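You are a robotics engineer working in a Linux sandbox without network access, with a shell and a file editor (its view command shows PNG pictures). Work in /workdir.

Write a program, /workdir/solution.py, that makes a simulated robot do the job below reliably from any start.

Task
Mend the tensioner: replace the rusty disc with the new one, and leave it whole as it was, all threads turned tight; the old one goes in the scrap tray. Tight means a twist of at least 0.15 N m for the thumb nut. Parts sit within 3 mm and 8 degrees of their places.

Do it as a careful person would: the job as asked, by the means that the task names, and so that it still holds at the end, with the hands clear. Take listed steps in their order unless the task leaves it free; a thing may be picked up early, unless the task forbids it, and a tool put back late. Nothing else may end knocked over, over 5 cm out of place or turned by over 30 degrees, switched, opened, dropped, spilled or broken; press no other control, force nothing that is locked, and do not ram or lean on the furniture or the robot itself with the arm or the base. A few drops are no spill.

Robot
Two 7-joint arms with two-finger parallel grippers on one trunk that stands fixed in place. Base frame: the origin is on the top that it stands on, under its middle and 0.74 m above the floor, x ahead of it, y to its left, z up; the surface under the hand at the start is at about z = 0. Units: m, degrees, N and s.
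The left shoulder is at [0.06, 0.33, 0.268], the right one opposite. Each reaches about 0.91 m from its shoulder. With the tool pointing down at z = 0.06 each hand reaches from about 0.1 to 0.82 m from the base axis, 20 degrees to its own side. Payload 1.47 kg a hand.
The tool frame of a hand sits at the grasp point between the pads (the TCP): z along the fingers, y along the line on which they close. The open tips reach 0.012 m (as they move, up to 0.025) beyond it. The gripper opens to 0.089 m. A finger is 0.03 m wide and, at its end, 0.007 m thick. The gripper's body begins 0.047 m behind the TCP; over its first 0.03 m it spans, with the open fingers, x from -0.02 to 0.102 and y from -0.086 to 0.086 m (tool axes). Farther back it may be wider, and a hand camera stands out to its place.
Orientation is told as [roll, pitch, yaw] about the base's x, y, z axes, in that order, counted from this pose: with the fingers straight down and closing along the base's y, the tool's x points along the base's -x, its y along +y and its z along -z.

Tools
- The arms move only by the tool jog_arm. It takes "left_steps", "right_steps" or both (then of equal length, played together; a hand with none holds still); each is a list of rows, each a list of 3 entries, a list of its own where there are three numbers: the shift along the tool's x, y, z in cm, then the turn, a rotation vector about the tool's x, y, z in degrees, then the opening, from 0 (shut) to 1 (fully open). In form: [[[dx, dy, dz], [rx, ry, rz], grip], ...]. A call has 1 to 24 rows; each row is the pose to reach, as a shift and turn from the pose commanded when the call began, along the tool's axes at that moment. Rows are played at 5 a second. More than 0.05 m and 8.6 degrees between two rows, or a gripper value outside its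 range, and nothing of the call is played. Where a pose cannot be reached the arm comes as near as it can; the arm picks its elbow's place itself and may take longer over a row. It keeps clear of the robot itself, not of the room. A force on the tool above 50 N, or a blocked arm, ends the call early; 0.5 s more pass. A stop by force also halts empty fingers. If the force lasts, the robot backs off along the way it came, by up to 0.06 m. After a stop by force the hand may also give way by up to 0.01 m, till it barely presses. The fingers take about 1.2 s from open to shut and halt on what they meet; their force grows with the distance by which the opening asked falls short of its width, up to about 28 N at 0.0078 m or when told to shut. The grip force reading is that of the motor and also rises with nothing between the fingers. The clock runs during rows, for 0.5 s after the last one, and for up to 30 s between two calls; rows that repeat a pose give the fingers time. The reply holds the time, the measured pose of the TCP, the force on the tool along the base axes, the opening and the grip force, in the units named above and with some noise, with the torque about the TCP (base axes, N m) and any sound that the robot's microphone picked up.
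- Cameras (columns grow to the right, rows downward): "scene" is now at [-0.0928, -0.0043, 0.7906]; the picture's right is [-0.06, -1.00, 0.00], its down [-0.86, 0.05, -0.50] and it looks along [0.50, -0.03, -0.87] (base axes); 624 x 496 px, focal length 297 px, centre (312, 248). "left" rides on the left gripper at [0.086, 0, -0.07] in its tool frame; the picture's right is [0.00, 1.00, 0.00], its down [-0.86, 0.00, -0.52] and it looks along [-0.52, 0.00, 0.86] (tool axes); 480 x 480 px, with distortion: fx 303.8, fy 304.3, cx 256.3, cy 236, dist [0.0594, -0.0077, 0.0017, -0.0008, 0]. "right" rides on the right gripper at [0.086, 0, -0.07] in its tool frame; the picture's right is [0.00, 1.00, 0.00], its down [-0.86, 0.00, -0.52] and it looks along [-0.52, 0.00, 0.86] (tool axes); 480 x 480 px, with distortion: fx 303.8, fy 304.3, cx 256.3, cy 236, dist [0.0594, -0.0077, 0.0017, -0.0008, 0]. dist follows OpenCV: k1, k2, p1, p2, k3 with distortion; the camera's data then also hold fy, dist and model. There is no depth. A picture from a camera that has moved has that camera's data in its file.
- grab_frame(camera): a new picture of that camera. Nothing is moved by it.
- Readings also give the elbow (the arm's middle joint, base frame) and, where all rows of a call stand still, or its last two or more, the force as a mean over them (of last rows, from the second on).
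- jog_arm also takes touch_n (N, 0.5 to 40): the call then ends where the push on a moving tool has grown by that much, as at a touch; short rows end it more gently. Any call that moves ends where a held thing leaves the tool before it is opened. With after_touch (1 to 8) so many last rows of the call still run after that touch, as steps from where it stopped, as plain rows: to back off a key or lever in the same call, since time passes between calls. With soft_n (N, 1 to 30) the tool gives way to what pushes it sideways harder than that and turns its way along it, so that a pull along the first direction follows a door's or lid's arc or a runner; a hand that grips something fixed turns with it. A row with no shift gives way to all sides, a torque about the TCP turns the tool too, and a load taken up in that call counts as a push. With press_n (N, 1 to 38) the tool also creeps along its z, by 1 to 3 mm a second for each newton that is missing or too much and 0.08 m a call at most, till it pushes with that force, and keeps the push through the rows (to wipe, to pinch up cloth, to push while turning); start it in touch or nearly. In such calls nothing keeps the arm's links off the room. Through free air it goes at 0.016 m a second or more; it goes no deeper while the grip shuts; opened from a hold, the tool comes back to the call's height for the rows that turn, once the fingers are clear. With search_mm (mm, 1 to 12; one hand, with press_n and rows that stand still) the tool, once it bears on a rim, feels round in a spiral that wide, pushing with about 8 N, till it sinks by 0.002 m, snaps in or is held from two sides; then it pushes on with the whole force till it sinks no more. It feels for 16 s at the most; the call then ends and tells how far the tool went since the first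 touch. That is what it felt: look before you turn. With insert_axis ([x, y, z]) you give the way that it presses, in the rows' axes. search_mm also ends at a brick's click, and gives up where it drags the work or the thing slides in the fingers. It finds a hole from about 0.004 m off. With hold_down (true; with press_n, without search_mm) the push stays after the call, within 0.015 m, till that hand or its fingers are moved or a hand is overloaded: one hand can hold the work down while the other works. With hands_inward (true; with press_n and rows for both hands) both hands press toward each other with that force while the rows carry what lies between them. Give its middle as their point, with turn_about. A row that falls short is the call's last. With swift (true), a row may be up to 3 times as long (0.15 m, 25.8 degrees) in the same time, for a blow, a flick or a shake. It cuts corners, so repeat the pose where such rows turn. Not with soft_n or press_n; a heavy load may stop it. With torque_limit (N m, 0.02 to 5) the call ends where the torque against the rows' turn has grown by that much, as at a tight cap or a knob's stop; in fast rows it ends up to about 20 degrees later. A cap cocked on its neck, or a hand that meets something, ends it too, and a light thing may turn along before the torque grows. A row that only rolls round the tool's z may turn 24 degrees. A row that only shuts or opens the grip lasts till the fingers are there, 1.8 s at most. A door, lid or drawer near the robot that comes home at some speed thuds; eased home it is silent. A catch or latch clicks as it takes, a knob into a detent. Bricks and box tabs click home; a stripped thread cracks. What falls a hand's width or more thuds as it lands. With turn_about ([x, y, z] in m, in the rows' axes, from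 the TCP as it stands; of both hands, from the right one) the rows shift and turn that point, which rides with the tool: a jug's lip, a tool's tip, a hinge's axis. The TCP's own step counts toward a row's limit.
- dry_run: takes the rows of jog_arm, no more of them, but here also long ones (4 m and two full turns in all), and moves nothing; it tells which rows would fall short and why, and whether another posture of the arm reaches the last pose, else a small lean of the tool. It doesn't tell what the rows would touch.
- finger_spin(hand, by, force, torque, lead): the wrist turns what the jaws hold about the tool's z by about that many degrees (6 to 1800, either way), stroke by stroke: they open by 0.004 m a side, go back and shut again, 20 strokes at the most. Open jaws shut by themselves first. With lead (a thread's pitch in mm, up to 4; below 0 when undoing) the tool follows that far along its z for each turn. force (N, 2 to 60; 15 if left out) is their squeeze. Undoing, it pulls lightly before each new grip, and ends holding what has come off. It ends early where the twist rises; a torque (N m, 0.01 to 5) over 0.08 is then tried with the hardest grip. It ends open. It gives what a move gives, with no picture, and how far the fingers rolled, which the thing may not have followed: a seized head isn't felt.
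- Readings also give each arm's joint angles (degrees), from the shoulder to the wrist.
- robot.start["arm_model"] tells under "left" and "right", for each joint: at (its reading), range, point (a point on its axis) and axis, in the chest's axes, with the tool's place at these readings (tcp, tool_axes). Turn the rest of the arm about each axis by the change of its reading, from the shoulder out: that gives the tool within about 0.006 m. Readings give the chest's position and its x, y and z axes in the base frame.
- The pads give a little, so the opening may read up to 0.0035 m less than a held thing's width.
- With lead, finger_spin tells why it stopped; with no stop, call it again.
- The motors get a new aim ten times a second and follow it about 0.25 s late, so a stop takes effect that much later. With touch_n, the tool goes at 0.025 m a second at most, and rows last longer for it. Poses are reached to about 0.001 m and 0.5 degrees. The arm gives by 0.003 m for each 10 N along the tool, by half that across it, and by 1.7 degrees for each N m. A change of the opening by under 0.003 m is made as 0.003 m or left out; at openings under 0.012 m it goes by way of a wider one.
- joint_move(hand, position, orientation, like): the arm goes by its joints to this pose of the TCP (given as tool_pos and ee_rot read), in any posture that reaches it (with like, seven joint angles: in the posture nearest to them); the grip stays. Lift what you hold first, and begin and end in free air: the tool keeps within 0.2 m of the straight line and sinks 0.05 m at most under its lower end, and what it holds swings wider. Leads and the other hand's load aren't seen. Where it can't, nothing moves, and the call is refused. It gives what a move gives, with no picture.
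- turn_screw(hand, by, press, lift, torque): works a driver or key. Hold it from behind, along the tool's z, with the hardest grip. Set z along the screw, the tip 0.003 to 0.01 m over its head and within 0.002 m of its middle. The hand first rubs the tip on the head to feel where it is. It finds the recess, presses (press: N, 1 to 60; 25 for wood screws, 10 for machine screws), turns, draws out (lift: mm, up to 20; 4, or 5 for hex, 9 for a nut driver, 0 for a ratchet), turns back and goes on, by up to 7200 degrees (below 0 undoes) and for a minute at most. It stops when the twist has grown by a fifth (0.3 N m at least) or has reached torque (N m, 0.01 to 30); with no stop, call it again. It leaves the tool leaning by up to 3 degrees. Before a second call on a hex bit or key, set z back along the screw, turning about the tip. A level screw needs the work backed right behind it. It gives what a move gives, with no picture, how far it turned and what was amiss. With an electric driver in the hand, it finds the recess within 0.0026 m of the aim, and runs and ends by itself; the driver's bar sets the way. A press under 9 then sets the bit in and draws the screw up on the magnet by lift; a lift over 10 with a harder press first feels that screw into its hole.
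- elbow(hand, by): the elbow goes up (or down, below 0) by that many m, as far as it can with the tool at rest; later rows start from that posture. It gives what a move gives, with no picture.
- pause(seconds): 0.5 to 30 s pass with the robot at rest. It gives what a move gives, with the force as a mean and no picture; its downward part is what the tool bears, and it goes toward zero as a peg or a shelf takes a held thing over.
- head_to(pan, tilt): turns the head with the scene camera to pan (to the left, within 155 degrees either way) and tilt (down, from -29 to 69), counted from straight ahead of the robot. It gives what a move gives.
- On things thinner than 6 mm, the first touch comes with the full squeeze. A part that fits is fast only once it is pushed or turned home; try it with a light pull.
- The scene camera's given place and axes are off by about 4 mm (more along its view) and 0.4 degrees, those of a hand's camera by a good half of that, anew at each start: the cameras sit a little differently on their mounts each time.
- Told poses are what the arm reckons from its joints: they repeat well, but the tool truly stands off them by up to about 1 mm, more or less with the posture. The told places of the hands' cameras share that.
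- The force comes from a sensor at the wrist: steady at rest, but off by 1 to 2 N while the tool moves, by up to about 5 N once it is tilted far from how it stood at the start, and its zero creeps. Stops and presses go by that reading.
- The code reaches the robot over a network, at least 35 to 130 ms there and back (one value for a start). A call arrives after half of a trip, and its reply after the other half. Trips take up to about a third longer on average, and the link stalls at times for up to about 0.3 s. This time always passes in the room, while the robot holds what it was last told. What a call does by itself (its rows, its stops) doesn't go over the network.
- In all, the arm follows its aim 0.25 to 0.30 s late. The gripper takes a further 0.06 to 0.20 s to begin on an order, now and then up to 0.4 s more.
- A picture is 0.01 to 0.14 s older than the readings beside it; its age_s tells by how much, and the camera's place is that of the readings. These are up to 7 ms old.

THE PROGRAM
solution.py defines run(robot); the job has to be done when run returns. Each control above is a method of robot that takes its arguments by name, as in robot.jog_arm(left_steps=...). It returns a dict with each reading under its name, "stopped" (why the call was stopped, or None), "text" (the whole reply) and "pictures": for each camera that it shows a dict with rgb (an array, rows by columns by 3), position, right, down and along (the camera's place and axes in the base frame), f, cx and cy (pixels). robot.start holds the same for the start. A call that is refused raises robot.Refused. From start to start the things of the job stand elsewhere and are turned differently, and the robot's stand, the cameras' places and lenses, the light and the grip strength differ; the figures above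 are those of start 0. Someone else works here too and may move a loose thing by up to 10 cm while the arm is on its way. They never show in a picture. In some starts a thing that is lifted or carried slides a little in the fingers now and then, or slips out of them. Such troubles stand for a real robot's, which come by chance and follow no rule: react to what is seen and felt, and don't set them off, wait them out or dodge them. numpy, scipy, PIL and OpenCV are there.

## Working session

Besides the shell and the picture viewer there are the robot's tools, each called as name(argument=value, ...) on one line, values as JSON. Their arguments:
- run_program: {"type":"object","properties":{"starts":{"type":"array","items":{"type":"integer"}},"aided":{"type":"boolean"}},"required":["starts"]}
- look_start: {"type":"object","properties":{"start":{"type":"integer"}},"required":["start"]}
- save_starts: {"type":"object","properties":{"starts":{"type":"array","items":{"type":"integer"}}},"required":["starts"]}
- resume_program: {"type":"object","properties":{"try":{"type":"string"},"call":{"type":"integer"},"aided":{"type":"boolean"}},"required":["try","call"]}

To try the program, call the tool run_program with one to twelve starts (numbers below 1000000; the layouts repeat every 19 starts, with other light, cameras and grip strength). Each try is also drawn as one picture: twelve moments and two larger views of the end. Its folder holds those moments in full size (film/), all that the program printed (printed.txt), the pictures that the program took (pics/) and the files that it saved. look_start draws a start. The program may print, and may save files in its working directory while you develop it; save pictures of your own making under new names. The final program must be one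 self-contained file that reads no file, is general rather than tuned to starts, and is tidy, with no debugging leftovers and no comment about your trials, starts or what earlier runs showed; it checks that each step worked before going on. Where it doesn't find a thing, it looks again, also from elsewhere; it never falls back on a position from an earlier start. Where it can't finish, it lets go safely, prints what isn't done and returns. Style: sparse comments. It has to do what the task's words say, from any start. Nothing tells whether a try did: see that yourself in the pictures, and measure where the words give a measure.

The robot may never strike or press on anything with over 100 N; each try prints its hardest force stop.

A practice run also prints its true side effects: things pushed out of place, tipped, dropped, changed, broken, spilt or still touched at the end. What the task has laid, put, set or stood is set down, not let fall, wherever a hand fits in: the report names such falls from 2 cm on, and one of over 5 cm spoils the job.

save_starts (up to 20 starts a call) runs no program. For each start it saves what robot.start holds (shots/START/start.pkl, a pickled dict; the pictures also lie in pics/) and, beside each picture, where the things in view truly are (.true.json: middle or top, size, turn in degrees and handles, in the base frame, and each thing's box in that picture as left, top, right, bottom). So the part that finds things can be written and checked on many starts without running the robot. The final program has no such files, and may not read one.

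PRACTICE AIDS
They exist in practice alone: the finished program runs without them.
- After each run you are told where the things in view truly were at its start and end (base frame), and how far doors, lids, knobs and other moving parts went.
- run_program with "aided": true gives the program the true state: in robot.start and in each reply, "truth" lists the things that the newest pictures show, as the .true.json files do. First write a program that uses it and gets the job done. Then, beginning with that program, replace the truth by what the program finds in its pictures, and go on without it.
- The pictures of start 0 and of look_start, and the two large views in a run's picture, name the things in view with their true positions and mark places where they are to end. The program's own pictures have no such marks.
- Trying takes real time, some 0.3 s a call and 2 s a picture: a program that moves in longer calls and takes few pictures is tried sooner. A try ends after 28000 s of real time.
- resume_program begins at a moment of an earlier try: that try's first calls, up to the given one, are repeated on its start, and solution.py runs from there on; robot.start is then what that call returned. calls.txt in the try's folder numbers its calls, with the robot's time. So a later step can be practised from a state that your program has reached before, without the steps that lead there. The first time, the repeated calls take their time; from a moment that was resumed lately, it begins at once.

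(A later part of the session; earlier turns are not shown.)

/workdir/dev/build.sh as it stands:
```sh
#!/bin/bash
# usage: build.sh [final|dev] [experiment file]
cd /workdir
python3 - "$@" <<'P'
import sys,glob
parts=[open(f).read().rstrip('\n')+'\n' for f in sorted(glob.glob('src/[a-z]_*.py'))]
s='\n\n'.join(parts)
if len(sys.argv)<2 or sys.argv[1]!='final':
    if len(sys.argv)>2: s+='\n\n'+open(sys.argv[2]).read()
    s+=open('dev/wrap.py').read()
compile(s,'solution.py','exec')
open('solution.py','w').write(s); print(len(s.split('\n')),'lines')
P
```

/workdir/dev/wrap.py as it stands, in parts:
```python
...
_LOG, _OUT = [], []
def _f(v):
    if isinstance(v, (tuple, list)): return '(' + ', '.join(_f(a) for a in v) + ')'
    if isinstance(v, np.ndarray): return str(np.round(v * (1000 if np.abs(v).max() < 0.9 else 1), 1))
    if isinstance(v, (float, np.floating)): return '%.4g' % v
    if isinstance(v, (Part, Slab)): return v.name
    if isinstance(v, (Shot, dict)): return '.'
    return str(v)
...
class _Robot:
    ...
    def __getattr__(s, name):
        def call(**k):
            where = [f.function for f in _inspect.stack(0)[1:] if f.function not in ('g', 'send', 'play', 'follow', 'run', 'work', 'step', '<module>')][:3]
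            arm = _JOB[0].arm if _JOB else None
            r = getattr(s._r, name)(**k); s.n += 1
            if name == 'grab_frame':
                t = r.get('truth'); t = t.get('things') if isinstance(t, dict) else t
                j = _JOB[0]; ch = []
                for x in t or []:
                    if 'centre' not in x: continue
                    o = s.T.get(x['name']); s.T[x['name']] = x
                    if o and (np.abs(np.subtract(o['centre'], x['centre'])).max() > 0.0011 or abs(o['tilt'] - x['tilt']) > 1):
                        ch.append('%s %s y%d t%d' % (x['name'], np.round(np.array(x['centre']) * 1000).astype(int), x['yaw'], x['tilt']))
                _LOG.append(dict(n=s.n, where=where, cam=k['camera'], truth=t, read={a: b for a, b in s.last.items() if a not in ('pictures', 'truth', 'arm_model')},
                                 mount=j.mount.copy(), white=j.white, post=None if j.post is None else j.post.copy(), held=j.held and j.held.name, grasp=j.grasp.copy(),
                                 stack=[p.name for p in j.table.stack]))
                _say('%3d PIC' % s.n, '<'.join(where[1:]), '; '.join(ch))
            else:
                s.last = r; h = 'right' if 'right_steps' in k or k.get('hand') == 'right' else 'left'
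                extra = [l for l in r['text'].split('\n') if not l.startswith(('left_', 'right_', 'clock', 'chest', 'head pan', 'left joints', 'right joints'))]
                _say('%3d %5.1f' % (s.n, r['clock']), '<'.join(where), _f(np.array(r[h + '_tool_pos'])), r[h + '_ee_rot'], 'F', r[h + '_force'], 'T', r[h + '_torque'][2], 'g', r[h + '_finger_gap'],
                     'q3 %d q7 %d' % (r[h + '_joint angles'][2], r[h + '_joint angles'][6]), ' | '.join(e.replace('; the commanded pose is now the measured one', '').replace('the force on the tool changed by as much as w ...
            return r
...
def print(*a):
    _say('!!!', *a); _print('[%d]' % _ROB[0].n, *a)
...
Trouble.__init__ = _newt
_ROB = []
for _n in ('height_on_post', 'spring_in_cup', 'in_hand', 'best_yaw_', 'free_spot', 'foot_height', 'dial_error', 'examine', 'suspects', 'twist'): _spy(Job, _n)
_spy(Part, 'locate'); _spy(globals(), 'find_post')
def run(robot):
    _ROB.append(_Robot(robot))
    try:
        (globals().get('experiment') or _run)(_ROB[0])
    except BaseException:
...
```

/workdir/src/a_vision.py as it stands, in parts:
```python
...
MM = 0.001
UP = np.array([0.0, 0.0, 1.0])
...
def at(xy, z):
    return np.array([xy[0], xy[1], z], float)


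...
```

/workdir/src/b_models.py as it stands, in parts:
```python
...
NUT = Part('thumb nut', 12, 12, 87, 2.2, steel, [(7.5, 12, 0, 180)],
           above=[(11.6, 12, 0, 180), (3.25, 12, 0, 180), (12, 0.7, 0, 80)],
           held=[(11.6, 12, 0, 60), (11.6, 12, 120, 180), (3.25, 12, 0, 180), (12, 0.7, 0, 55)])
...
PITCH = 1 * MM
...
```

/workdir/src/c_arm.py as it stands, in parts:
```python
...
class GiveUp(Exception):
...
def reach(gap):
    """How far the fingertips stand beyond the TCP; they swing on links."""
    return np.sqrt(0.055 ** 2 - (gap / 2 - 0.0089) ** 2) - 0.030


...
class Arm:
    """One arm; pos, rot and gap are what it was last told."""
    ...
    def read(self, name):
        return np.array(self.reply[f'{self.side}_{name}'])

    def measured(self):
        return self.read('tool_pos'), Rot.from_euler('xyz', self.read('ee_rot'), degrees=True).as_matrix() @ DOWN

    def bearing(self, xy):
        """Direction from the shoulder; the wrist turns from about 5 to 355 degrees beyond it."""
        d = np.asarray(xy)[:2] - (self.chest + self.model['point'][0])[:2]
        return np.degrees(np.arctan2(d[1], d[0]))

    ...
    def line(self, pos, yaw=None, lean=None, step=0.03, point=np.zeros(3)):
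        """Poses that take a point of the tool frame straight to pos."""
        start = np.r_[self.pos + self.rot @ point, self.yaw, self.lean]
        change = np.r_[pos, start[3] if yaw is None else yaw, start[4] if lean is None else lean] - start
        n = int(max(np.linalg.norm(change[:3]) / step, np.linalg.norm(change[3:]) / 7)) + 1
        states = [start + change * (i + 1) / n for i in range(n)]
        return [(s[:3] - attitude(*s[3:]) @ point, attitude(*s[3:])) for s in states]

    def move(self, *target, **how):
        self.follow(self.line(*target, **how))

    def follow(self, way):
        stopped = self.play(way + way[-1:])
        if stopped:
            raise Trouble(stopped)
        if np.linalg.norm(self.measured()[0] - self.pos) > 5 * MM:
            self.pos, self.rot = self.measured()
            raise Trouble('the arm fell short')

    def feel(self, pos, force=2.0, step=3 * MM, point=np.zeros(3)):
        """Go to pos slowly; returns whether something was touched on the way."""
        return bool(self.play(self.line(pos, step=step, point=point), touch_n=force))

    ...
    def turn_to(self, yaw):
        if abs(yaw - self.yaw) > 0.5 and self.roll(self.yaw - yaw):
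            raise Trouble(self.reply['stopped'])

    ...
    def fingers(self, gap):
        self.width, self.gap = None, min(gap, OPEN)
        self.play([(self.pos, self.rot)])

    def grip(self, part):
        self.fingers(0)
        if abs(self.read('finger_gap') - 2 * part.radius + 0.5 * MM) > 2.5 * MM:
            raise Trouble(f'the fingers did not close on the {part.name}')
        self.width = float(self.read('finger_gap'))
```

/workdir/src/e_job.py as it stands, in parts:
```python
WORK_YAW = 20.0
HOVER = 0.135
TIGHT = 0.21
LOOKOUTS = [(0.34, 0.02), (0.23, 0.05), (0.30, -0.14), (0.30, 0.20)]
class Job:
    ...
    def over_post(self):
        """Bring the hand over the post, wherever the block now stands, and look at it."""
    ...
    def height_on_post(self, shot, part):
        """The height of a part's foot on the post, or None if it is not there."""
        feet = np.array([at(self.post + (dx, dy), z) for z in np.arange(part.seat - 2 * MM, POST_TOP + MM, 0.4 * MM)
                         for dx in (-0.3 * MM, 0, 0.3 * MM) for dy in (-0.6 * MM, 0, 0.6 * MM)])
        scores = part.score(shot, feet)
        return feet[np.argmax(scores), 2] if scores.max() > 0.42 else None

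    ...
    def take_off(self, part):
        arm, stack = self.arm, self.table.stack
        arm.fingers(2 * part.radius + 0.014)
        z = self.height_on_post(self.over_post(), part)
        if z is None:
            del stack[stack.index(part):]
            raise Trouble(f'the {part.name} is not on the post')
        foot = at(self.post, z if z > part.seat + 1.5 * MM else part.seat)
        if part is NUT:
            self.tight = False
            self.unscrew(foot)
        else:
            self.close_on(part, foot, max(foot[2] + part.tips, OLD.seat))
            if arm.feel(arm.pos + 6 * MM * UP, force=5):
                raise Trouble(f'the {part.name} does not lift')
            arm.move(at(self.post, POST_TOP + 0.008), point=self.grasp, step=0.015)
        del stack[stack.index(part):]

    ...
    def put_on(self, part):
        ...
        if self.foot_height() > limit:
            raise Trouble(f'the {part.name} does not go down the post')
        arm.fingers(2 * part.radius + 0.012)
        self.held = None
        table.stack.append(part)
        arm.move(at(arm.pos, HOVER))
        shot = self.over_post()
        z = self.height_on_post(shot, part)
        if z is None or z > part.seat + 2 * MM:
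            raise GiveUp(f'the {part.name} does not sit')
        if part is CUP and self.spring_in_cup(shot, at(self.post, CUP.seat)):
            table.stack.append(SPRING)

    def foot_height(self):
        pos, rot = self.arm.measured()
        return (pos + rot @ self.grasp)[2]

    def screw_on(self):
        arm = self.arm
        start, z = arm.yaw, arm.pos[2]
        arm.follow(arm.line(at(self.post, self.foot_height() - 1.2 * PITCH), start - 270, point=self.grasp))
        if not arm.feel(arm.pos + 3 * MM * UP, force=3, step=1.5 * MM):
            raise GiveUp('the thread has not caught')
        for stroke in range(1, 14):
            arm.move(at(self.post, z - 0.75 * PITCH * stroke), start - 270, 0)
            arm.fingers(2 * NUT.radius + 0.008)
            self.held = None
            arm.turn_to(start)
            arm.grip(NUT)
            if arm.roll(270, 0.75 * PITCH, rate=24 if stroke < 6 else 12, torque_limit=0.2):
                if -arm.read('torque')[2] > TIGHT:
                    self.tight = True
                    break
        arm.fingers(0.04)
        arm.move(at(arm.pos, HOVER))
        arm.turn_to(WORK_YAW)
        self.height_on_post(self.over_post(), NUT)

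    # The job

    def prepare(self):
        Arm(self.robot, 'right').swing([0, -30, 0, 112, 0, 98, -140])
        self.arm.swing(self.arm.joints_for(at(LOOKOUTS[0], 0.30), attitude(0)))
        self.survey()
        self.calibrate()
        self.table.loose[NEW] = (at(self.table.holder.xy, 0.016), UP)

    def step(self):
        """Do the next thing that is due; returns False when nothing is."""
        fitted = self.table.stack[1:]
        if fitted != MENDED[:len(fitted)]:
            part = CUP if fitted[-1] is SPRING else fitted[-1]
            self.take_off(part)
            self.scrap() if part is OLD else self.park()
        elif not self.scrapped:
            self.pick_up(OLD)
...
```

```bash
cd /workdir; grep -v "fingers<\|turn_to" runs/007_start9/trace.txt | cut -c1-190 | sed 's/move<//; s/  */ /g' | awk 'NR<32 || NR>44' | head -210
```

```text
 1 2.0 swing<prepare<_run_code [ 363.3 -329.5 425.7] [0.1, 0.0, -40.1] F [-0.1, -0.1, -0.2] T 0.0 g 0.0887 q3 0 q7 -140 
 2 4.1 swing<prepare<_run_code [340.7 20.9 300.1] [-0.1, 0.2, -0.2] F [0.1, 0.2, -0.3] T 0.0 g 0.0887 q3 0 q7 -132 
 3 PIC look_from<survey 
 = locate (thumb nut) ([337.1 35.3 87. ], 0.8146)
 = locate (thumb nut) ([583.8 -53.1 87. ], 0.1186)
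 = locate (thumb nut) ([ 547.6 -175.7 87. ], -0.383)
 4 7.7 travel<look_from<survey [229.7 49.9 300.2] [0.0, 0.2, -0.2] F [0.2, 0.2, 0.0] T -0.01 g 0.0887 q3 5 q7 -124 
 5 PIC look_from<survey 
 = locate (thumb nut) ([336.7 35.1 87. ], 0.5413)
 = locate (thumb nut) ([591.4 -55.4 87. ], 0.06439)
 = locate (thumb nut) ([316.8 -12.6 87. ], 0.0921)
 6 11.1 travel<calibrate<prepare [337.1 35.9 190.1] [0.1, -0.2, 19.9] F [0.5, -0.2, -0.1] T 0.0 g 0.0887 q3 3 q7 -113 
 7 PIC calibrate<prepare 
 = locate (thumb nut) ([336.2 36. 87. ], 0.7174)
 9 PIC calibrate<prepare 
 = locate (thumb nut) ([334.1 32.5 87. ], 0.7654)
 11 16.2 travel<calibrate [337.1 35.3 125. ] [-0.2, -0.1, -116.7] F [-0.1, 0.4, 0.1] T 0.01 g 0.0887 q3 23 q7 108 
 12 PIC calibrate<prepare 
 = locate (thumb nut) ([336.2 32.8 87. ], 0.786)
 14 PIC calibrate<prepare 
 = locate (thumb nut) ([333. 34.3 87. ], 0.8063)
 16 PIC calibrate<prepare 
 = locate (thumb nut) ([335.3 36.1 87. ], 0.6935)
 18 22.6 travel<over_post [335.3 34.7 135.5] [-0.2, -0.1, 19.9] F [0.0, 0.2, 0.3] T 0.0 g 0.038 q3 16 q7 -114 
 19 PIC over_post<take_off 
 = find_post () ([335.5 34.8], 0.9345)
 = height_on_post (thumb nut) 0.087
 21 25.4 feel<close_on<unscrew [335.2 34.6 114.5] [-0.1, 0.0, -6.9] F [0.1, 0.0, -0.3] T -0.01 g 0.038 q3 14 q7 -140 
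 23 29.9 roll<unscrew<take_off [334.9 34.1 114.9] [0.0, 0.0, -97.0] F [-0.2, -0.7, 0.3] T 0.01 g 0.0235 q3 22 q7 128 
 27 38.1 roll<unscrew<take_off [334.9 34.2 115.5] [-0.1, 0.1, -97.1] F [-0.6, -1.6, 0.0] T 0.02 g 0.0229 q3 24 q7 128 
 31 46.3 roll<unscrew<take_off [334.9 33.8 116.3] [0.1, -0.1, -96.7] F [0.1, -2.7, -0.1] T -0.02 g 0.0229 q3 25 q7 129 
 60 103.5 feel<set_down<park [247. 71.1 26.9] [-0.1, -0.1, 19.7] F [0.2, -0.2, -0.2] T 0.01 g 0.0223 q3 19 q7 -107 stopped in row 9 (left hand): touch; the commanded pose now lies on the 
 62 105.9 set_down<park [246.6 71.3 60.3] [0.2, -0.3, 19.2] F [0.1, 0.2, 0.2] T 0.0 g 0.0357 q3 19 q7 -110 
 63 PIC set_down<park thumb nut [246 70 6] y-2 t0
 = locate (thumb nut) ([246.6 71.1 0. ], 0.7981)
 65 109.7 travel<over_post<take_off [335.4 34. 135.2] [0.2, -0.2, 19.7] F [-0.1, 0.3, 0.1] T 0.0 g 0.0487 q3 14 q7 -114 
 66 PIC over_post<take_off 
 = find_post () ([335.8 34.8], 0.9484)
 = height_on_post (number ring) 0.0792
 67 111.8 feel<close_on<take_off [335.5 34.6 103.6] [0.2, -0.2, 19.8] F [0.4, 0.4, 0.2] T 0.0 g 0.0487 q3 15 q7 -113 
 69 114.2 feel<take_off<_run_code [335.3 34.7 109.7] [0.2, -0.2, 19.8] F [0.0, 0.2, 0.0] T -0.01 g 0.0351 q3 15 q7 -113 
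 70 115.4 take_off<_run_code [335.4 34.8 130.1] [0.2, -0.2, 19.8] F [0.1, 0.4, -0.3] T 0.01 g 0.0351 q3 15 q7 -114 
 = free_spot (number ring) [254. -30. 0.]
 71 118.5 travel<park<_run_code [253.8 -29.8 75.2] [0.2, -0.2, 19.7] F [0.2, 0.0, -0.1] T 0.01 g 0.0351 q3 22 q7 -96 
 72 PIC park<_run_code number ring [253 -30 54] y-127 t0
 73 120.0 set_down<park [253.8 -29.9 37.2] [0.2, -0.2, 19.7] F [0.0, 0.3, 0.2] T 0.0 g 0.0351 q3 21 q7 -92 
 74 122.2 feel<set_down<park [253.9 -29.6 25.4] [0.2, -0.2, 19.7] F [0.2, 0.1, 0.3] T 0.0 g 0.0351 q3 20 q7 -90 stopped in row 8 (left hand): touch; the commanded pose now lies on the row's
 76 124.6 set_down<park [253.7 -29.7 60.6] [0.2, -0.3, 19.7] F [-0.1, 0.2, 0.1] T -0.01 g 0.0473 q3 22 q7 -94 
 77 PIC set_down<park number ring [253 -30 5] y-127 t0
 = locate (number ring) ([253.7 -29. 0. ], 0.8234)
 79 128.6 travel<over_post<take_off [335.2 34.9 135.1] [0.1, -0.2, 20.1] F [0.1, 0.3, 0.4] T 0.0 g 0.0391 q3 15 q7 -114 
 80 PIC over_post<take_off 
 = find_post () ([335.5 35. ], 0.955)
 = height_on_post (spring cup) 0.0542
 81 131.5 feel<close_on<take_off [335. 34.6 80.8] [0.2, -0.2, 20.1] F [0.3, 0.1, 0.5] T 0.0 g 0.0391 q3 16 q7 -111 
 83 134.1 feel<take_off<_run_code [335.1 34.6 87.6] [0.1, -0.2, 20.1] F [-0.1, 0.2, 0.0] T 0.0 g 0.0249 q3 16 q7 -112 
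 84 135.5 take_off<_run_code [334.5 35.3 130.4] [0.1, 0.1, 20.1] F [0.1, 0.4, -0.3] T 0.0 g 0.0249 q3 16 q7 -114 
 = free_spot (spring cup) [438. -20. 0.]
 85 138.8 travel<park<_run_code [437.3 -20. 75.5] [0.1, 0.1, 20.1] F [0.2, 0.2, 0.0] T 0.01 g 0.0249 q3 13 q7 -112 
 86 PIC park<_run_code spring cup [437 -21 54] y-127 t0; tension spring [437 -21 62] y-127 t0
 87 140.3 set_down<park [436.8 -20.1 37.4] [0.1, 0.1, 20.1] F [-0.2, 0.0, -0.1] T 0.0 g 0.0249 q3 12 q7 -110 
 88 142.6 feel<set_down<park [437.4 -20.4 26.1] [0.1, 0.1, 20.1] F [0.2, 0.3, 0.6] T 0.0 g 0.0249 q3 12 q7 -110 stopped in row 9 (left hand): touch; the commanded pose now lies on the row's
 90 145.0 set_down<park [437.5 -19.6 60.3] [0.0, 0.0, 20.1] F [-0.1, 0.1, 0.0] T 0.0 g 0.0368 q3 13 q7 -111 
 91 PIC set_down<park spring cup [437 -21 5] y-127 t0; tension spring [437 -21 13] y-127 t0
 = locate (spring cup) ([437.4 -20.1 0. ], 0.8375)
 93 148.5 travel<over_post<take_off [335.5 35.5 134.3] [0.0, 0.0, 20.1] F [0.0, 0.3, 0.2] T 0.0 g 0.0461 q3 18 q7 -114 
 94 PIC over_post<take_off 
 = find_post () ([335.5 34.8], 0.948)
 = height_on_post (rusty disc) 0.05
 95 151.8 feel<close_on<take_off [335.4 35.3 73.8] [0.0, 0.1, 20.1] F [0.0, 0.2, 0.2] T 0.01 g 0.0461 q3 18 q7 -111 
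 97 154.4 feel<take_off<_run_code [335.6 35.2 80.5] [-0.1, 0.0, 20.1] F [0.3, 0.0, -0.2] T 0.0 g 0.0319 q3 18 q7 -112 
 98 156.1 take_off<_run_code [335.1 35.9 129.5] [-0.1, 0.0, 20.1] F [-0.1, 0.1, -0.1] T 0.0 g 0.0319 q3 18 q7 -114 
 99 159.7 travel<scrap<_run_code [ 299.6 -131.6 135. ] [0.0, 0.0, 20.1] F [0.0, 0.2, 0.0] T 0.0 g 0.0319 q3 25 q7 -90 
100 PIC scrap<_run_code rusty disc [ 299 -132 113] y-127 t0
101 162.1 travel<scrap<_run_code [ 297.8 -131. 63.8] [0.0, -0.1, 0.0] F [0.1, 0.4, 0.0] T 0.0 g 0.0319 q3 26 q7 -106 
102 163.3 set_down<scrap [ 297.8 -131.4 41.1] [0.0, -0.1, 0.1] F [-0.1, 0.4, 0.2] T 0.01 g 0.0319 q3 23 q7 -105 
103 165.5 feel<set_down<scrap [ 298.8 -132. 29. ] [0.0, -0.1, 0.1] F [0.0, 0.3, 0.7] T 0.0 g 0.0319 q3 22 q7 -104 stopped in row 9 (left hand): touch; the commanded pose now lies on the r
105 167.9 set_down<scrap [ 298.5 -131.4 63.9] [0.0, -0.1, 0.1] F [0.1, 0.3, 0.3] T 0.0 g 0.0441 q3 24 q7 -106 
106 PIC set_down<scrap rusty disc [ 298 -132 7] y-147 t0
 = locate (rusty disc) ([ 297.7 -131.5 4. ], 0.9025)
108 172.1 travel<pick_up<_run_code [ 417.3 -111.1 57.9] [0.0, 0.0, 19.8] F [-0.1, 0.5, 0.2] T 0.0 g 0.0467 q3 19 q7 -99 
109 PIC pick_up<_run_code 
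 = locate (new disc) ([ 419. -114.5 16. ], 0.8565)
110 173.2 pick_up<_run_code [ 418.4 -114. 57.7] [-0.1, 0.0, 19.8] F [-0.1, 0.5, 0.4] T 0.0 g 0.0467 q3 19 q7 -99 
111 174.8 feel<close_on<pick_up [ 418.1 -114.2 36.1] [0.0, 0.0, 19.8] F [-0.2, 0.1, 0.0] T 0.01 g 0.0467 q3 18 q7 -99 
113 PIC pick_up<_run_code 
 = locate (new disc) ([ 419.2 -113.8 16. ], 0.8867)
 = in_hand () ([-1. 0.1 20.3], 0.8867)
114 177.9 pick_up<_run_code [ 418.2 -114.2 56.6] [-0.1, 0.0, 19.8] F [-0.1, 0.2, -0.2] T 0.01 g 0.0307 q3 19 q7 -99 
115 181.7 travel<put_on<_run_code [334.8 35.4 134.6] [-0.1, 0.0, 19.9] F [0.0, 0.3, 0.1] T 0.0 g 0.0307 q3 23 q7 -115 
116 PIC over_post<put_on new disc [335 35 118] y-114 t0
 = find_post () ([335.7 34.8], 0.9813)
 = locate (new disc) ([336.7 36.5 114.3], 0.7133)
 = in_hand () ([-2.2 0.4 20.3], 0.7133)
117 183.1 put_on<_run_code [333.7 34.3 120.6] [-0.1, 0.0, 19.8] F [0.2, 0.4, 0.1] T 0.0 g 0.0307 q3 23 q7 -114 
118 185.4 put_on<_run_code<_run_module_as_main [334.2 34.1 108.2] [-0.1, 0.0, 19.8] F [1.0, 0.1, -0.2] T -0.02 g 0.0307 q3 24 q7 -113 stopped in row 9 (left hand): touch; the commanded pose
 = foot_height () 0.0879
119 196.8 press<put_on<_run_code [334.9 34.4 71.8] [-0.1, 0.2, 19.5] F [0.4, 0.1, 1.4] T 0.01 g 0.0307 q3 23 q7 -111 the left tool went since the first touch: [0.0011, 0.0005, 0.0001] | st
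 = foot_height () 0.05149
121 199.5 put_on<_run_code [335.1 34.7 135.1] [-0.1, 0.2, 19.5] F [0.1, 0.3, 0.3] T 0.0 g 0.0441 q3 23 q7 -116 
122 200.5 travel<over_post [336.3 34.5 135. ] [-0.1, 0.2, 20.0] F [0.1, 0.2, 0.3] T 0.0 g 0.0441 q3 23 q7 -115 
123 PIC over_post<put_on new disc [335 34 53] y-116 t0
 = find_post () ([335.6 34.8], 0.9574)
 = height_on_post (new disc) 0.0492
125 204.0 travel<pick_up<_run_code [438.1 -19.8 57.9] [-0.1, 0.0, 19.9] F [-0.2, 0.5, -0.1] T 0.0 g 0.0389 q3 19 q7 -108 
126 PIC pick_up<_run_code 
 = locate (spring cup) ([437.6 -20.1 0. ], 0.8298)
127 205.1 pick_up<_run_code [438. -19.7 58.1] [-0.1, 0.0, 20.0] F [-0.3, 0.6, -0.1] T 0.0 g 0.0389 q3 19 q7 -108 
128 207.2 feel<close_on<pick_up [438. -20.3 26.3] [-0.1, 0.0, 20.0] F [-0.3, 0.4, 0.4] T 0.01 g 0.0389 q3 18 q7 -107 
130 PIC pick_up<_run_code 
 = locate (spring cup) ([437.7 -20.1 0. ], 0.6451)
 = in_hand () ([ 0.3 0.3 26.3], 0.6451)
131 210.1 pick_up<_run_code [437.9 -20.2 45.7] [-0.1, 0.0, 20.0] F [-0.1, 0.4, -0.3] T -0.01 g 0.0249 q3 19 q7 -108 
132 213.5 travel<put_on<_run_code [336.2 35.4 134.8] [-0.1, 0.0, 20.0] F [0.0, 0.2, -0.1] T 0.01 g 0.0249 q3 25 q7 -115 
133 PIC over_post<put_on spring cup [335 34 113] y-127 t0; tension spring [335 34 122] y-127 t0
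 = find_post () ([335.8 35. ], 0.9546)
 = locate (spring cup) ([335.9 35.7 108.5], 0.7022)
 = in_hand () ([ 0.1 0.4 26.3], 0.7022)
134 214.6 put_on<_run_code [336.5 35.1 127. ] [-0.1, 0.0, 20.0] F [0.0, 0.1, -0.1] T 0.0 g 0.0249 q3 25 q7 -115 
135 216.5 put_on<_run_code<_run_module_as_main [336.8 34.9 121.1] [-0.1, 0.0, 20.0] F [-0.2, 0.4, -0.3] T 0.0 g 0.0249 q3 25 q7 -114 stopped in row 7 (left hand): touch; the commanded pose 
 = foot_height () 0.0948
136 226.9 press<put_on<_run_code [335.5 34.2 80.8] [0.2, -0.3, 20.4] F [-0.1, 0.6, 0.9] T -0.01 g 0.0249 q3 25 q7 -110 the left tool went since the first touch: [-0.0013, -0.0004, 0.0] | s
 = foot_height () 0.0545
138 229.3 put_on<_run_code [335.8 34. 135.2] [0.1, -0.3, 20.5] F [0.4, 0.5, 0.0] T 0.01 g 0.0368 q3 25 q7 -114 
139 230.3 travel<over_post [335.9 34.8 135. ] [0.1, -0.3, 20.0] F [0.0, 0.4, 0.1] T 0.0 g 0.0368 q3 25 q7 -115 
140 PIC over_post<put_on spring cup [335 33 60] y-127 t0; tension spring [335 33 68] y-127 t0
 = find_post () ([335.5 34.8], 0.9611)
 = height_on_post (spring cup) 0.053
 = spring_in_cup () True
142 234.1 travel<pick_up<_run_code [253.2 -28.8 58.2] [-0.2, -0.1, 19.9] F [0.1, 0.3, 0.3] T 0.0 g 0.0487 q3 33 q7 -92 
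143 PIC pick_up<_run_code 
 = locate (number ring) ([253.7 -29. 0. ], 0.8108)
144 235.2 pick_up<_run_code [253.5 -28.7 58.4] [-0.2, -0.1, 19.9] F [0.1, 0.3, 0.1] T 0.0 g 0.0487 q3 33 q7 -92 
145 237.2 feel<close_on<pick_up [253.8 -28.9 25.8] [-0.3, -0.1, 19.9] F [0.1, 0.3, -0.1] T 0.0 g 0.0487 q3 30 q7 -87 
147 PIC pick_up<_run_code 
 = locate (number ring) ([253.6 -29. -0. ], 0.8282)
 = in_hand () ([ 0.2 0. 25.9], 0.8282)
148 240.2 pick_up<_run_code [253.6 -28.8 45.8] [-0.3, -0.1, 19.9] F [0.1, 0.4, -0.1] T 0.0 g 0.0351 q3 32 q7 -90 
149 243.6 travel<put_on<_run_code [336. 34.5 135. ] [0.1, 0.1, 19.9] F [0.0, 0.4, 0.0] T 0.01 g 0.0351 q3 27 q7 -115 
150 PIC over_post<put_on number ring [336 34 114] y-127 t0
 = find_post () ([335.9 34.7], 0.9663)
 = locate (number ring) ([336. 34.8 109.1], 0.9335)
 = in_hand () ([-0.1 0.2 25.9], 0.9335)
151 244.7 put_on<_run_code [335.8 34.6 126.7] [0.1, 0.1, 19.9] F [0.0, 0.4, 0.2] T -0.01 g 0.0351 q3 27 q7 -115 
152 249.1 put_on<_run_code<_run_module_as_main [336.2 34.2 103.9] [0.2, 0.1, 19.9] F [-0.2, 0.4, 0.6] T 0.0 g 0.0351 q3 27 q7 -113 stopped in row 18 (left hand): touch; the commanded pose n
 = foot_height () 0.078
 = foot_height () 0.078
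154 251.5 put_on<_run_code [335.4 34.8 134.9] [-0.3, 0.3, 19.9] F [-0.1, 0.1, -0.1] T 0.0 g 0.0473 q3 27 q7 -116 
155 252.5 travel<over_post [335.5 34.7 134.8] [-0.3, 0.3, 19.9] F [-0.1, 0.2, 0.0] T 0.0 g 0.0473 q3 27 q7 -116 
156 PIC over_post<put_on number ring [336 34 83] y-127 t0
 = find_post () ([335.6 34.8], 0.9736)
 = height_on_post (number ring) 0.0788
158 256.2 travel<pick_up<_run_code [246. 70.9 58.2] [-0.2, -0.1, 20.0] F [0.2, 0.5, 0.3] T 0.0 g 0.0383 q3 31 q7 -113 
159 PIC pick_up<_run_code 
 = locate (thumb nut) ([246.6 71.3 0. ], 0.79)
160 257.4 pick_up<_run_code [245.9 71.1 58. ] [-0.3, -0.1, 20.0] F [0.1, 0.5, 0.1] T 0.0 g 0.0383 q3 31 q7 -113 
161 259.4 feel<close_on<pick_up [246. 71.1 26.5] [-0.2, -0.1, 20.0] F [0.0, 0.4, 0.5] T 0.01 g 0.0383 q3 32 q7 -107 
163 PIC pick_up<_run_code 
 = locate (thumb nut) ([246.5 71.5 -0. ], 0.8641)
 = in_hand () ([-0.5 0.2 26.5], 0.8641)
164 262.4 pick_up<_run_code [246.1 71.1 46.8] [-0.3, -0.1, 20.0] F [0.2, 0.4, -0.3] T 0.0 g 0.0223 q3 31 q7 -111 
165 265.6 travel<put_on<_run_code [335.1 35.5 135.1] [-0.3, -0.1, 20.0] F [0.2, 0.3, -0.1] T -0.01 g 0.0223 q3 26 q7 -115 
166 PIC over_post<put_on thumb nut [335 35 115] y-2 t0
 = find_post () ([335.8 35. ], 0.9581)
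 = locate (thumb nut) ([335.7 36. 108.6], 0.7246)
 = in_hand () ([-0.7 0.4 26.5], 0.7246)
168 269.5 put_on<_run_code [334.8 35.8 127.2] [0.2, 0.0, -97.1] F [0.2, 0.3, -0.1] T 0.0 g 0.0223 q3 46 q7 125 
169 271.3 put_on<_run_code<_run_module_as_main [334.8 35.2 121.4] [0.2, -0.1, -97.1] F [-0.1, -0.7, 0.2] T 0.0 g 0.0223 q3 46 q7 125 stopped in row 6 (left hand): touch; the commanded pose 
 = foot_height () 0.0949
170 275.9 press<put_on<_run_code [334.6 34.8 119. ] [0.7, -0.4, -97.2] F [2.6, -2.4, -1.0] T -0.02 g 0.0223 q3 46 q7 125 the left tool went since the first touch: [-0.0005, 0.0004, 0.0001] 
 = foot_height () 0.09251
171 280.5 screw_on<put_on<_run_code [335.3 34.3 118.7] [0.2, -0.3, 124.0] F [-3.0, 0.2, 2.2] T 0.01 g 0.0223 q3 38 q7 -11 
172 285.1 screw_on<put_on<_run_code [335. 34.4 118.4] [-0.3, -0.6, -7.3] F [2.7, -0.3, -1.0] T 0.01 g 0.0223 q3 31 q7 -142 
173 286.4 feel<screw_on<put_on [335. 34.4 118.4] [-0.3, -0.6, -7.3] F [0.7, 0.0, 0.1] T -0.03 g 0.0223 q3 31 q7 -142 stopped in row 3 (left hand): touch; the commanded pose now lies on the
174 287.4 screw_on<put_on [335.1 34.3 118.4] [-0.1, -0.3, -7.3] F [0.3, -2.7, -0.2] T 0.01 g 0.0223 q3 31 q7 -142 
178 296.5 roll<screw_on<put_on [334.1 34.4 117.3] [0.0, 0.1, -7.4] F [-1.9, -2.1, 0.3] T -0.01 g 0.0223 q3 27 q7 -142 
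179 297.5 screw_on<put_on [334.1 34.4 117.3] [0.0, 0.1, -7.4] F [-2.1, -1.8, 0.7] T -0.01 g 0.0223 q3 27 q7 -141 
183 306.4 roll<screw_on<put_on [333.8 34.5 116.2] [0.0, 0.0, -7.4] F [-2.3, -1.9, 0.8] T 0.02 g 0.0223 q3 24 q7 -141 
184 307.4 screw_on<put_on [333.8 34.5 116.2] [0.0, 0.0, -7.5] F [-2.1, -2.0, 0.6] T 0.02 g 0.0223 q3 24 q7 -141 
188 316.1 roll<screw_on<put_on [333.7 34.7 115.7] [-0.1, 0.1, -7.5] F [-2.1, -2.1, 0.3] T 0.04 g 0.0223 q3 22 q7 -141 
189 317.1 screw_on<put_on [333.7 34.7 115.7] [0.0, 0.1, -7.5] F [-2.3, -1.9, 0.6] T 0.02 g 0.0223 q3 22 q7 -141 
193 325.6 roll<screw_on<put_on [334. 34.4 114.8] [-0.1, 0.0, -7.3] F [-1.9, -1.2, 1.0] T -0.01 g 0.0223 q3 21 q7 -141 
194 326.6 screw_on<put_on [334. 34.4 114.8] [-0.1, 0.1, -7.4] F [-1.7, -1.3, 0.7] T 0.0 g 0.0223 q3 21 q7 -141 
198 335.2 roll<screw_on<put_on [333.3 34.5 114.3] [0.0, 0.1, -7.2] F [-3.9, -0.8, 1.8] T 0.03 g 0.0223 q3 20 q7 -141 
199 336.2 screw_on<put_on [333.3 34.5 114.3] [0.0, 0.2, -7.3] F [-3.9, -1.0, 2.1] T -0.01 g 0.0223 q3 20 q7 -141 
203 347.2 roll<screw_on<put_on [333.7 34.5 113.2] [0.0, 0.1, -7.6] F [-4.6, -0.4, 2.2] T -0.02 g 0.0229 q3 20 q7 -141 
204 348.3 screw_on<put_on [333.7 34.5 113.2] [0.0, 0.1, -7.6] F [-4.3, -0.4, 1.9] T 0.02 g 0.0229 q3 20 q7 -141 
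208 359.4 roll<screw_on<put_on [333.8 34.5 112.4] [0.0, 0.1, -6.9] F [-1.9, -1.8, 0.3] T 0.21 g 0.0223 q3 20 q7 -140 
209 360.4 screw_on<put_on [333.8 34.5 112.4] [0.0, 0.1, -7.0] F [-1.7, -1.8, 0.3] T 0.13 g 0.0223 q3 20 q7 -140 
213 366.9 roll<screw_on<put_on [335. 35.2 112.5] [0.0, 0.2, -107.4] F [0.5, 0.5, 0.5] T -0.33 g 0.0229 q3 26 q7 118 stopped in row 3 (left hand): the torque grew by the amount asked
215 369.1 screw_on<put_on [334.4 35.9 134.7] [0.0, 0.1, -106.9] F [0.2, 0.1, 0.1] T 0.01 g 0.04 q3 26 q7 117 
217 372.7 travel<over_post [335.3 34.9 134.9] [0.0, -0.1, 20.8] F [0.2, 0.3, 0.1] T 0.0 g 0.04 q3 14 q7 -113 
218 PIC over_post<screw_on number ring [334 34 82] y-128 t0; thumb nut [335 34 93] y-131 t0
 = find_post () ([335.2 35. ], 0.9555)
 = height_on_post (thumb nut) 0.0866
219 375.2 travel<_run_code<_run_module_as_main [339.8 20.1 299.7] [0.0, -0.1, 0.6] F [0.2, 0.4, 0.1] T 0.0 g 0.04 q3 12 q7 -133 
mount [-1.91889204 -0.78897066 -1.35985237 -1.39208805 -2.91741896 -2.44824646] wall 0.4880000000000005
```

```bash
cd /workdir; cat > solution.py <<'E'
def run(robot):
    print(list(robot.start.keys())[-6:])
    def roll(d,g=0,n=1,**k):
        r=robot.jog_arm(left_steps=[[[0,0,d/3600*(i+1)/n],[0,0,d*(i+1)/n],g] for i in range(n)],**k)
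        print('roll',d,r['left_ee_rot'][2],r['left_torque'][2],r['left_force'][2],(r['stopped'] or '')[:20],end=' | ')
        return r
    def tr():
        t=robot.grab_frame(camera='left')['truth']; t=t['things'] if isinstance(t,dict) else t
        print([(x['name'][:9],x['yaw']) for x in t if x['name'] in('thumb nut','tensioner block','number ring')])
    roll(200,n=12); tr()
    for i in range(16):
        r=roll(8)
        if i%2: tr()
    roll(0,0.36); roll(0,0); tr()
    for i in range(10):
        r=roll(-5)
        if i%2: tr()
E
```

```text
(no output)
```

resume_program(try="007_start9", call=207, aided=true)

```text
start 9: the program ran to its end; ended at 386 s after 44 calls; force stops 0; side effects: tn nut is still touched; picture: runs/008_start9/film.png
truly, at the start (base frame, m): tensioner block middle [0.335, 0.034, 0.048], turned -127.0 degrees; new disc middle [0.419, -0.115, 0.019], turned -113.0 degrees; spring cup middle [0.335, 0.034, 0.059], turned -127.0 degrees; number ring middle [0.335, 0.034, 0.082], turned -127.0 degrees; thumb nut middle [0.335, 0.034, 0.093], turned -127.0 degrees; rusty disc middle [0.335, 0.034, 0.053], turned -127.0 degrees; scrap tray top [0.298, -0.133, 0.004], turned -90.0 degrees; parts board middle [0.358, 0.157, 0.013], turned 0.0 degrees; short frame clamp middle [0.438, 0.312, 0.007], turned -102.0 degrees; scrap tray middle [0.298, -0.133, 0.009], turned -90.0 degrees; tensioner leaflet middle [0.592, 0.0, 0.133], turned -91.0 degrees; spare disc holder middle [0.419, -0.115, 0.013], turned -113.0 degrees; long frame clamp middle [0.298, 0.312, 0.007], turned -2.0 degrees; patchwork strip middle [0.453, 0.487, 0.027], turned -90.0 degrees; border frame middle [0.313, 0.487, 0.018], turned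 -90.0 degrees
truly, at the end (base frame, m): tensioner block middle [0.336, 0.036, 0.048], turned -160.0 degrees; new disc middle [0.336, 0.036, 0.053], turned -148.0 degrees; spring cup middle [0.335, 0.036, 0.059], turned -159.0 degrees; tension spring middle [0.335, 0.036, 0.068], turned -160.0 degrees; number ring middle [0.336, 0.036, 0.082], turned -160.0 degrees; thumb nut middle [0.336, 0.036, 0.093], turned -128.0 degrees; rusty disc middle [0.298, -0.132, 0.007], turned -147.0 degrees; scrap tray top [0.298, -0.133, 0.004], turned -90.0 degrees; parts board middle [0.358, 0.157, 0.013], turned 0.0 degrees; spare disc holder middle [0.418, -0.115, 0.013], turned -113.0 degrees; scrap tray middle [0.298, -0.133, 0.009], turned -90.0 degrees; tensioner leaflet middle [0.592, 0.0, 0.133], turned -91.0 degrees; long frame clamp middle [0.298, 0.312, 0.007], turned -2.0 degrees; short frame clamp middle [0.438, 0.312, 0.007], turned -102.0 degrees
['chest position', 'chest axes', 'head pan, tilt', 'truth', 'pictures', 'arm_model']
roll 200 62.8 0.01 0.1  | [('tensioner', -128.0), ('number ri', -127.0), ('thumb nut', -51.0)]
roll 8 54.4 0.01 0.2  | roll 8 46.6 0.03 0.2  | [('tensioner', -128.0), ('number ri', -127.0), ('thumb nut', -67.0)]
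roll 8 38.6 0.03 0.5  | roll 8 30.5 0.04 0.5  | [('tensioner', -128.0), ('number ri', -128.0), ('thumb nut', -83.0)]
roll 8 22.8 0.04 0.2  | roll 8 14.9 0.03 0.7  | [('tensioner', -128.0), ('number ri', -128.0), ('thumb nut', -99.0)]
roll 8 6.7 0.08 0.9  | roll 8 -1.0 0.15 0.7  | [('tensioner', -128.0), ('number ri', -128.0), ('thumb nut', -114.0)]
roll 8 -8.8 0.22 0.7  | roll 8 -16.8 0.32 1.0  | [('tensioner', -128.0), ('number ri', -129.0), ('thumb nut', -128.0)]
roll 8 -24.7 0.4 0.0  | roll 8 -32.5 0.37 0.2  | [('tensioner', -138.0), ('number ri', -138.0), ('thumb nut', -142.0)]
roll 8 -40.5 0.23 0.2  | roll 8 -48.4 0.17 -0.1  | [('tensioner', -148.0), ('number ri', -149.0), ('thumb nut', -153.0)]
roll 8 -56.8 0.19 -0.4  | roll 8 -64.5 0.11 -0.3  | [('tensioner', -160.0), ('number ri', -160.0), ('thumb nut', -164.0)]
roll 0 -65.1 0.01 0.1  | roll 0 -65.0 0.01 0.4  | [('tensioner', -160.0), ('number ri', -161.0), ('thumb nut', -164.0)]
roll -5 -60.1 -0.03 0.0  | roll -5 -54.9 0.05 0.2  | [('tensioner', -160.0), ('number ri', -161.0), ('thumb nut', -164.0)]
roll -5 -50.6 -0.32 0.4  | roll -5 -45.4 -0.28 0.2  | [('tensioner', -160.0), ('number ri', -160.0), ('thumb nut', -159.0)]
roll -5 -40.1 -0.17 0.2  | roll -5 -35.0 -0.17 0.1  | [('tensioner', -160.0), ('number ri', -160.0), ('thumb nut', -149.0)]
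roll -5 -30.2 -0.09 0.5  | roll -5 -25.0 -0.06 0.0  | [('tensioner', -160.0), ('number ri', -160.0), ('thumb nut', -138.0)]
roll -5 -20.2 -0.06 1.2  | roll -5 -15.0 -0.04 0.1  | [('tensioner', -160.0), ('number ri', -160.0), ('thumb nut', -128.0)]
```

```bash
cd /workdir; python3 - <<'E'
s=open('src/e_job.py').read()
i=s.index('    def screw_on(self):'); j=s.index('    # The job')
s=s[:i]+'''    def screw_on(self):
        arm = self.arm
        start = arm.yaw
        arm.follow(arm.line(at(self.post, self.foot_height() - 1.2 * PITCH), start - 270, point=self.grasp))
        z = arm.pos[2]
        if not arm.feel(arm.pos + 3 * MM * UP, force=3, step=1.5 * MM):
            raise GiveUp('the thread has not caught')
        self.held = None
        for _ in range(14):
            arm.fingers(2 * NUT.radius + 0.008)
            arm.turn_to(start)
            arm.move(at(self.post, z), start, 0)
            idle = arm.read('torque')[2]
            arm.grip(NUT)
            stopped = arm.roll(270, 0.75 * PITCH, rate=12, torque_limit=0.09)
            if (stopped or arm.read('torque')[2] - idle > 0.07) and self.twist(idle) > TIGHT - 0.05:
                self.tight = True
                break
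            z = max(z - (start - arm.yaw) / 360 * PITCH, NUT.seat + NUT.tips + reach(2 * NUT.radius) - 0.5 * MM)
        arm.fingers(0.04)
        arm.move(at(arm.pos, HOVER))
        arm.turn_to(WORK_YAW)
        self.height_on_post(self.over_post(), NUT)

    def twist(self, idle):
        """Turn the nut on by small steps till it is tight; returns the greatest twist felt."""
        arm, peak = self.arm, 0.0
        for i in range(12):
            if arm.yaw < arm.bearing(arm.pos) + 16:
                break
            arm.roll(4)
            torque = arm.read('torque')[2] - idle
            peak = max(peak, torque)
            if peak > TIGHT or torque < peak - 0.06 or (i > 2 and peak < 0.06):
                break
        return peak

'''+s[j:]
s=s.replace('TIGHT = 0.21','TIGHT = 0.24')
s=s.replace("if z is None or z > part.seat + 2 * MM:","if z is None or z > part.seat + 4 * MM:")
s=s.replace("z if z > part.seat + 1.5 * MM else part.seat","z if z > part.seat + 2.5 * MM else part.seat")
open('src/e_job.py','w').write(s)
s=open('dev/wrap.py').read()
s=s.replace("_ROB = []",'''_ROB = []
_send = Arm.send
def _nsend(self, rows, pos, rot, **o):
    r = _send(self, rows, pos, rot, **o)
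    if not r and not o.get('press_n'): _OUT[-1] += ' e' + _f(self.measured()[0] - self.pos)
    return r
Arm.send = _nsend''').replace("('g', 'send',","('g', '_nsend', '_run_code', '_run_module_as_main', 'move', 'send',")
s=s.replace(".replace('; the commanded pose is now the measured one', '')",".split('; the commanded pose')[0]")
open('dev/wrap.py','w').write(s)
E
dev/build.sh
```

```text
1060 lines
```

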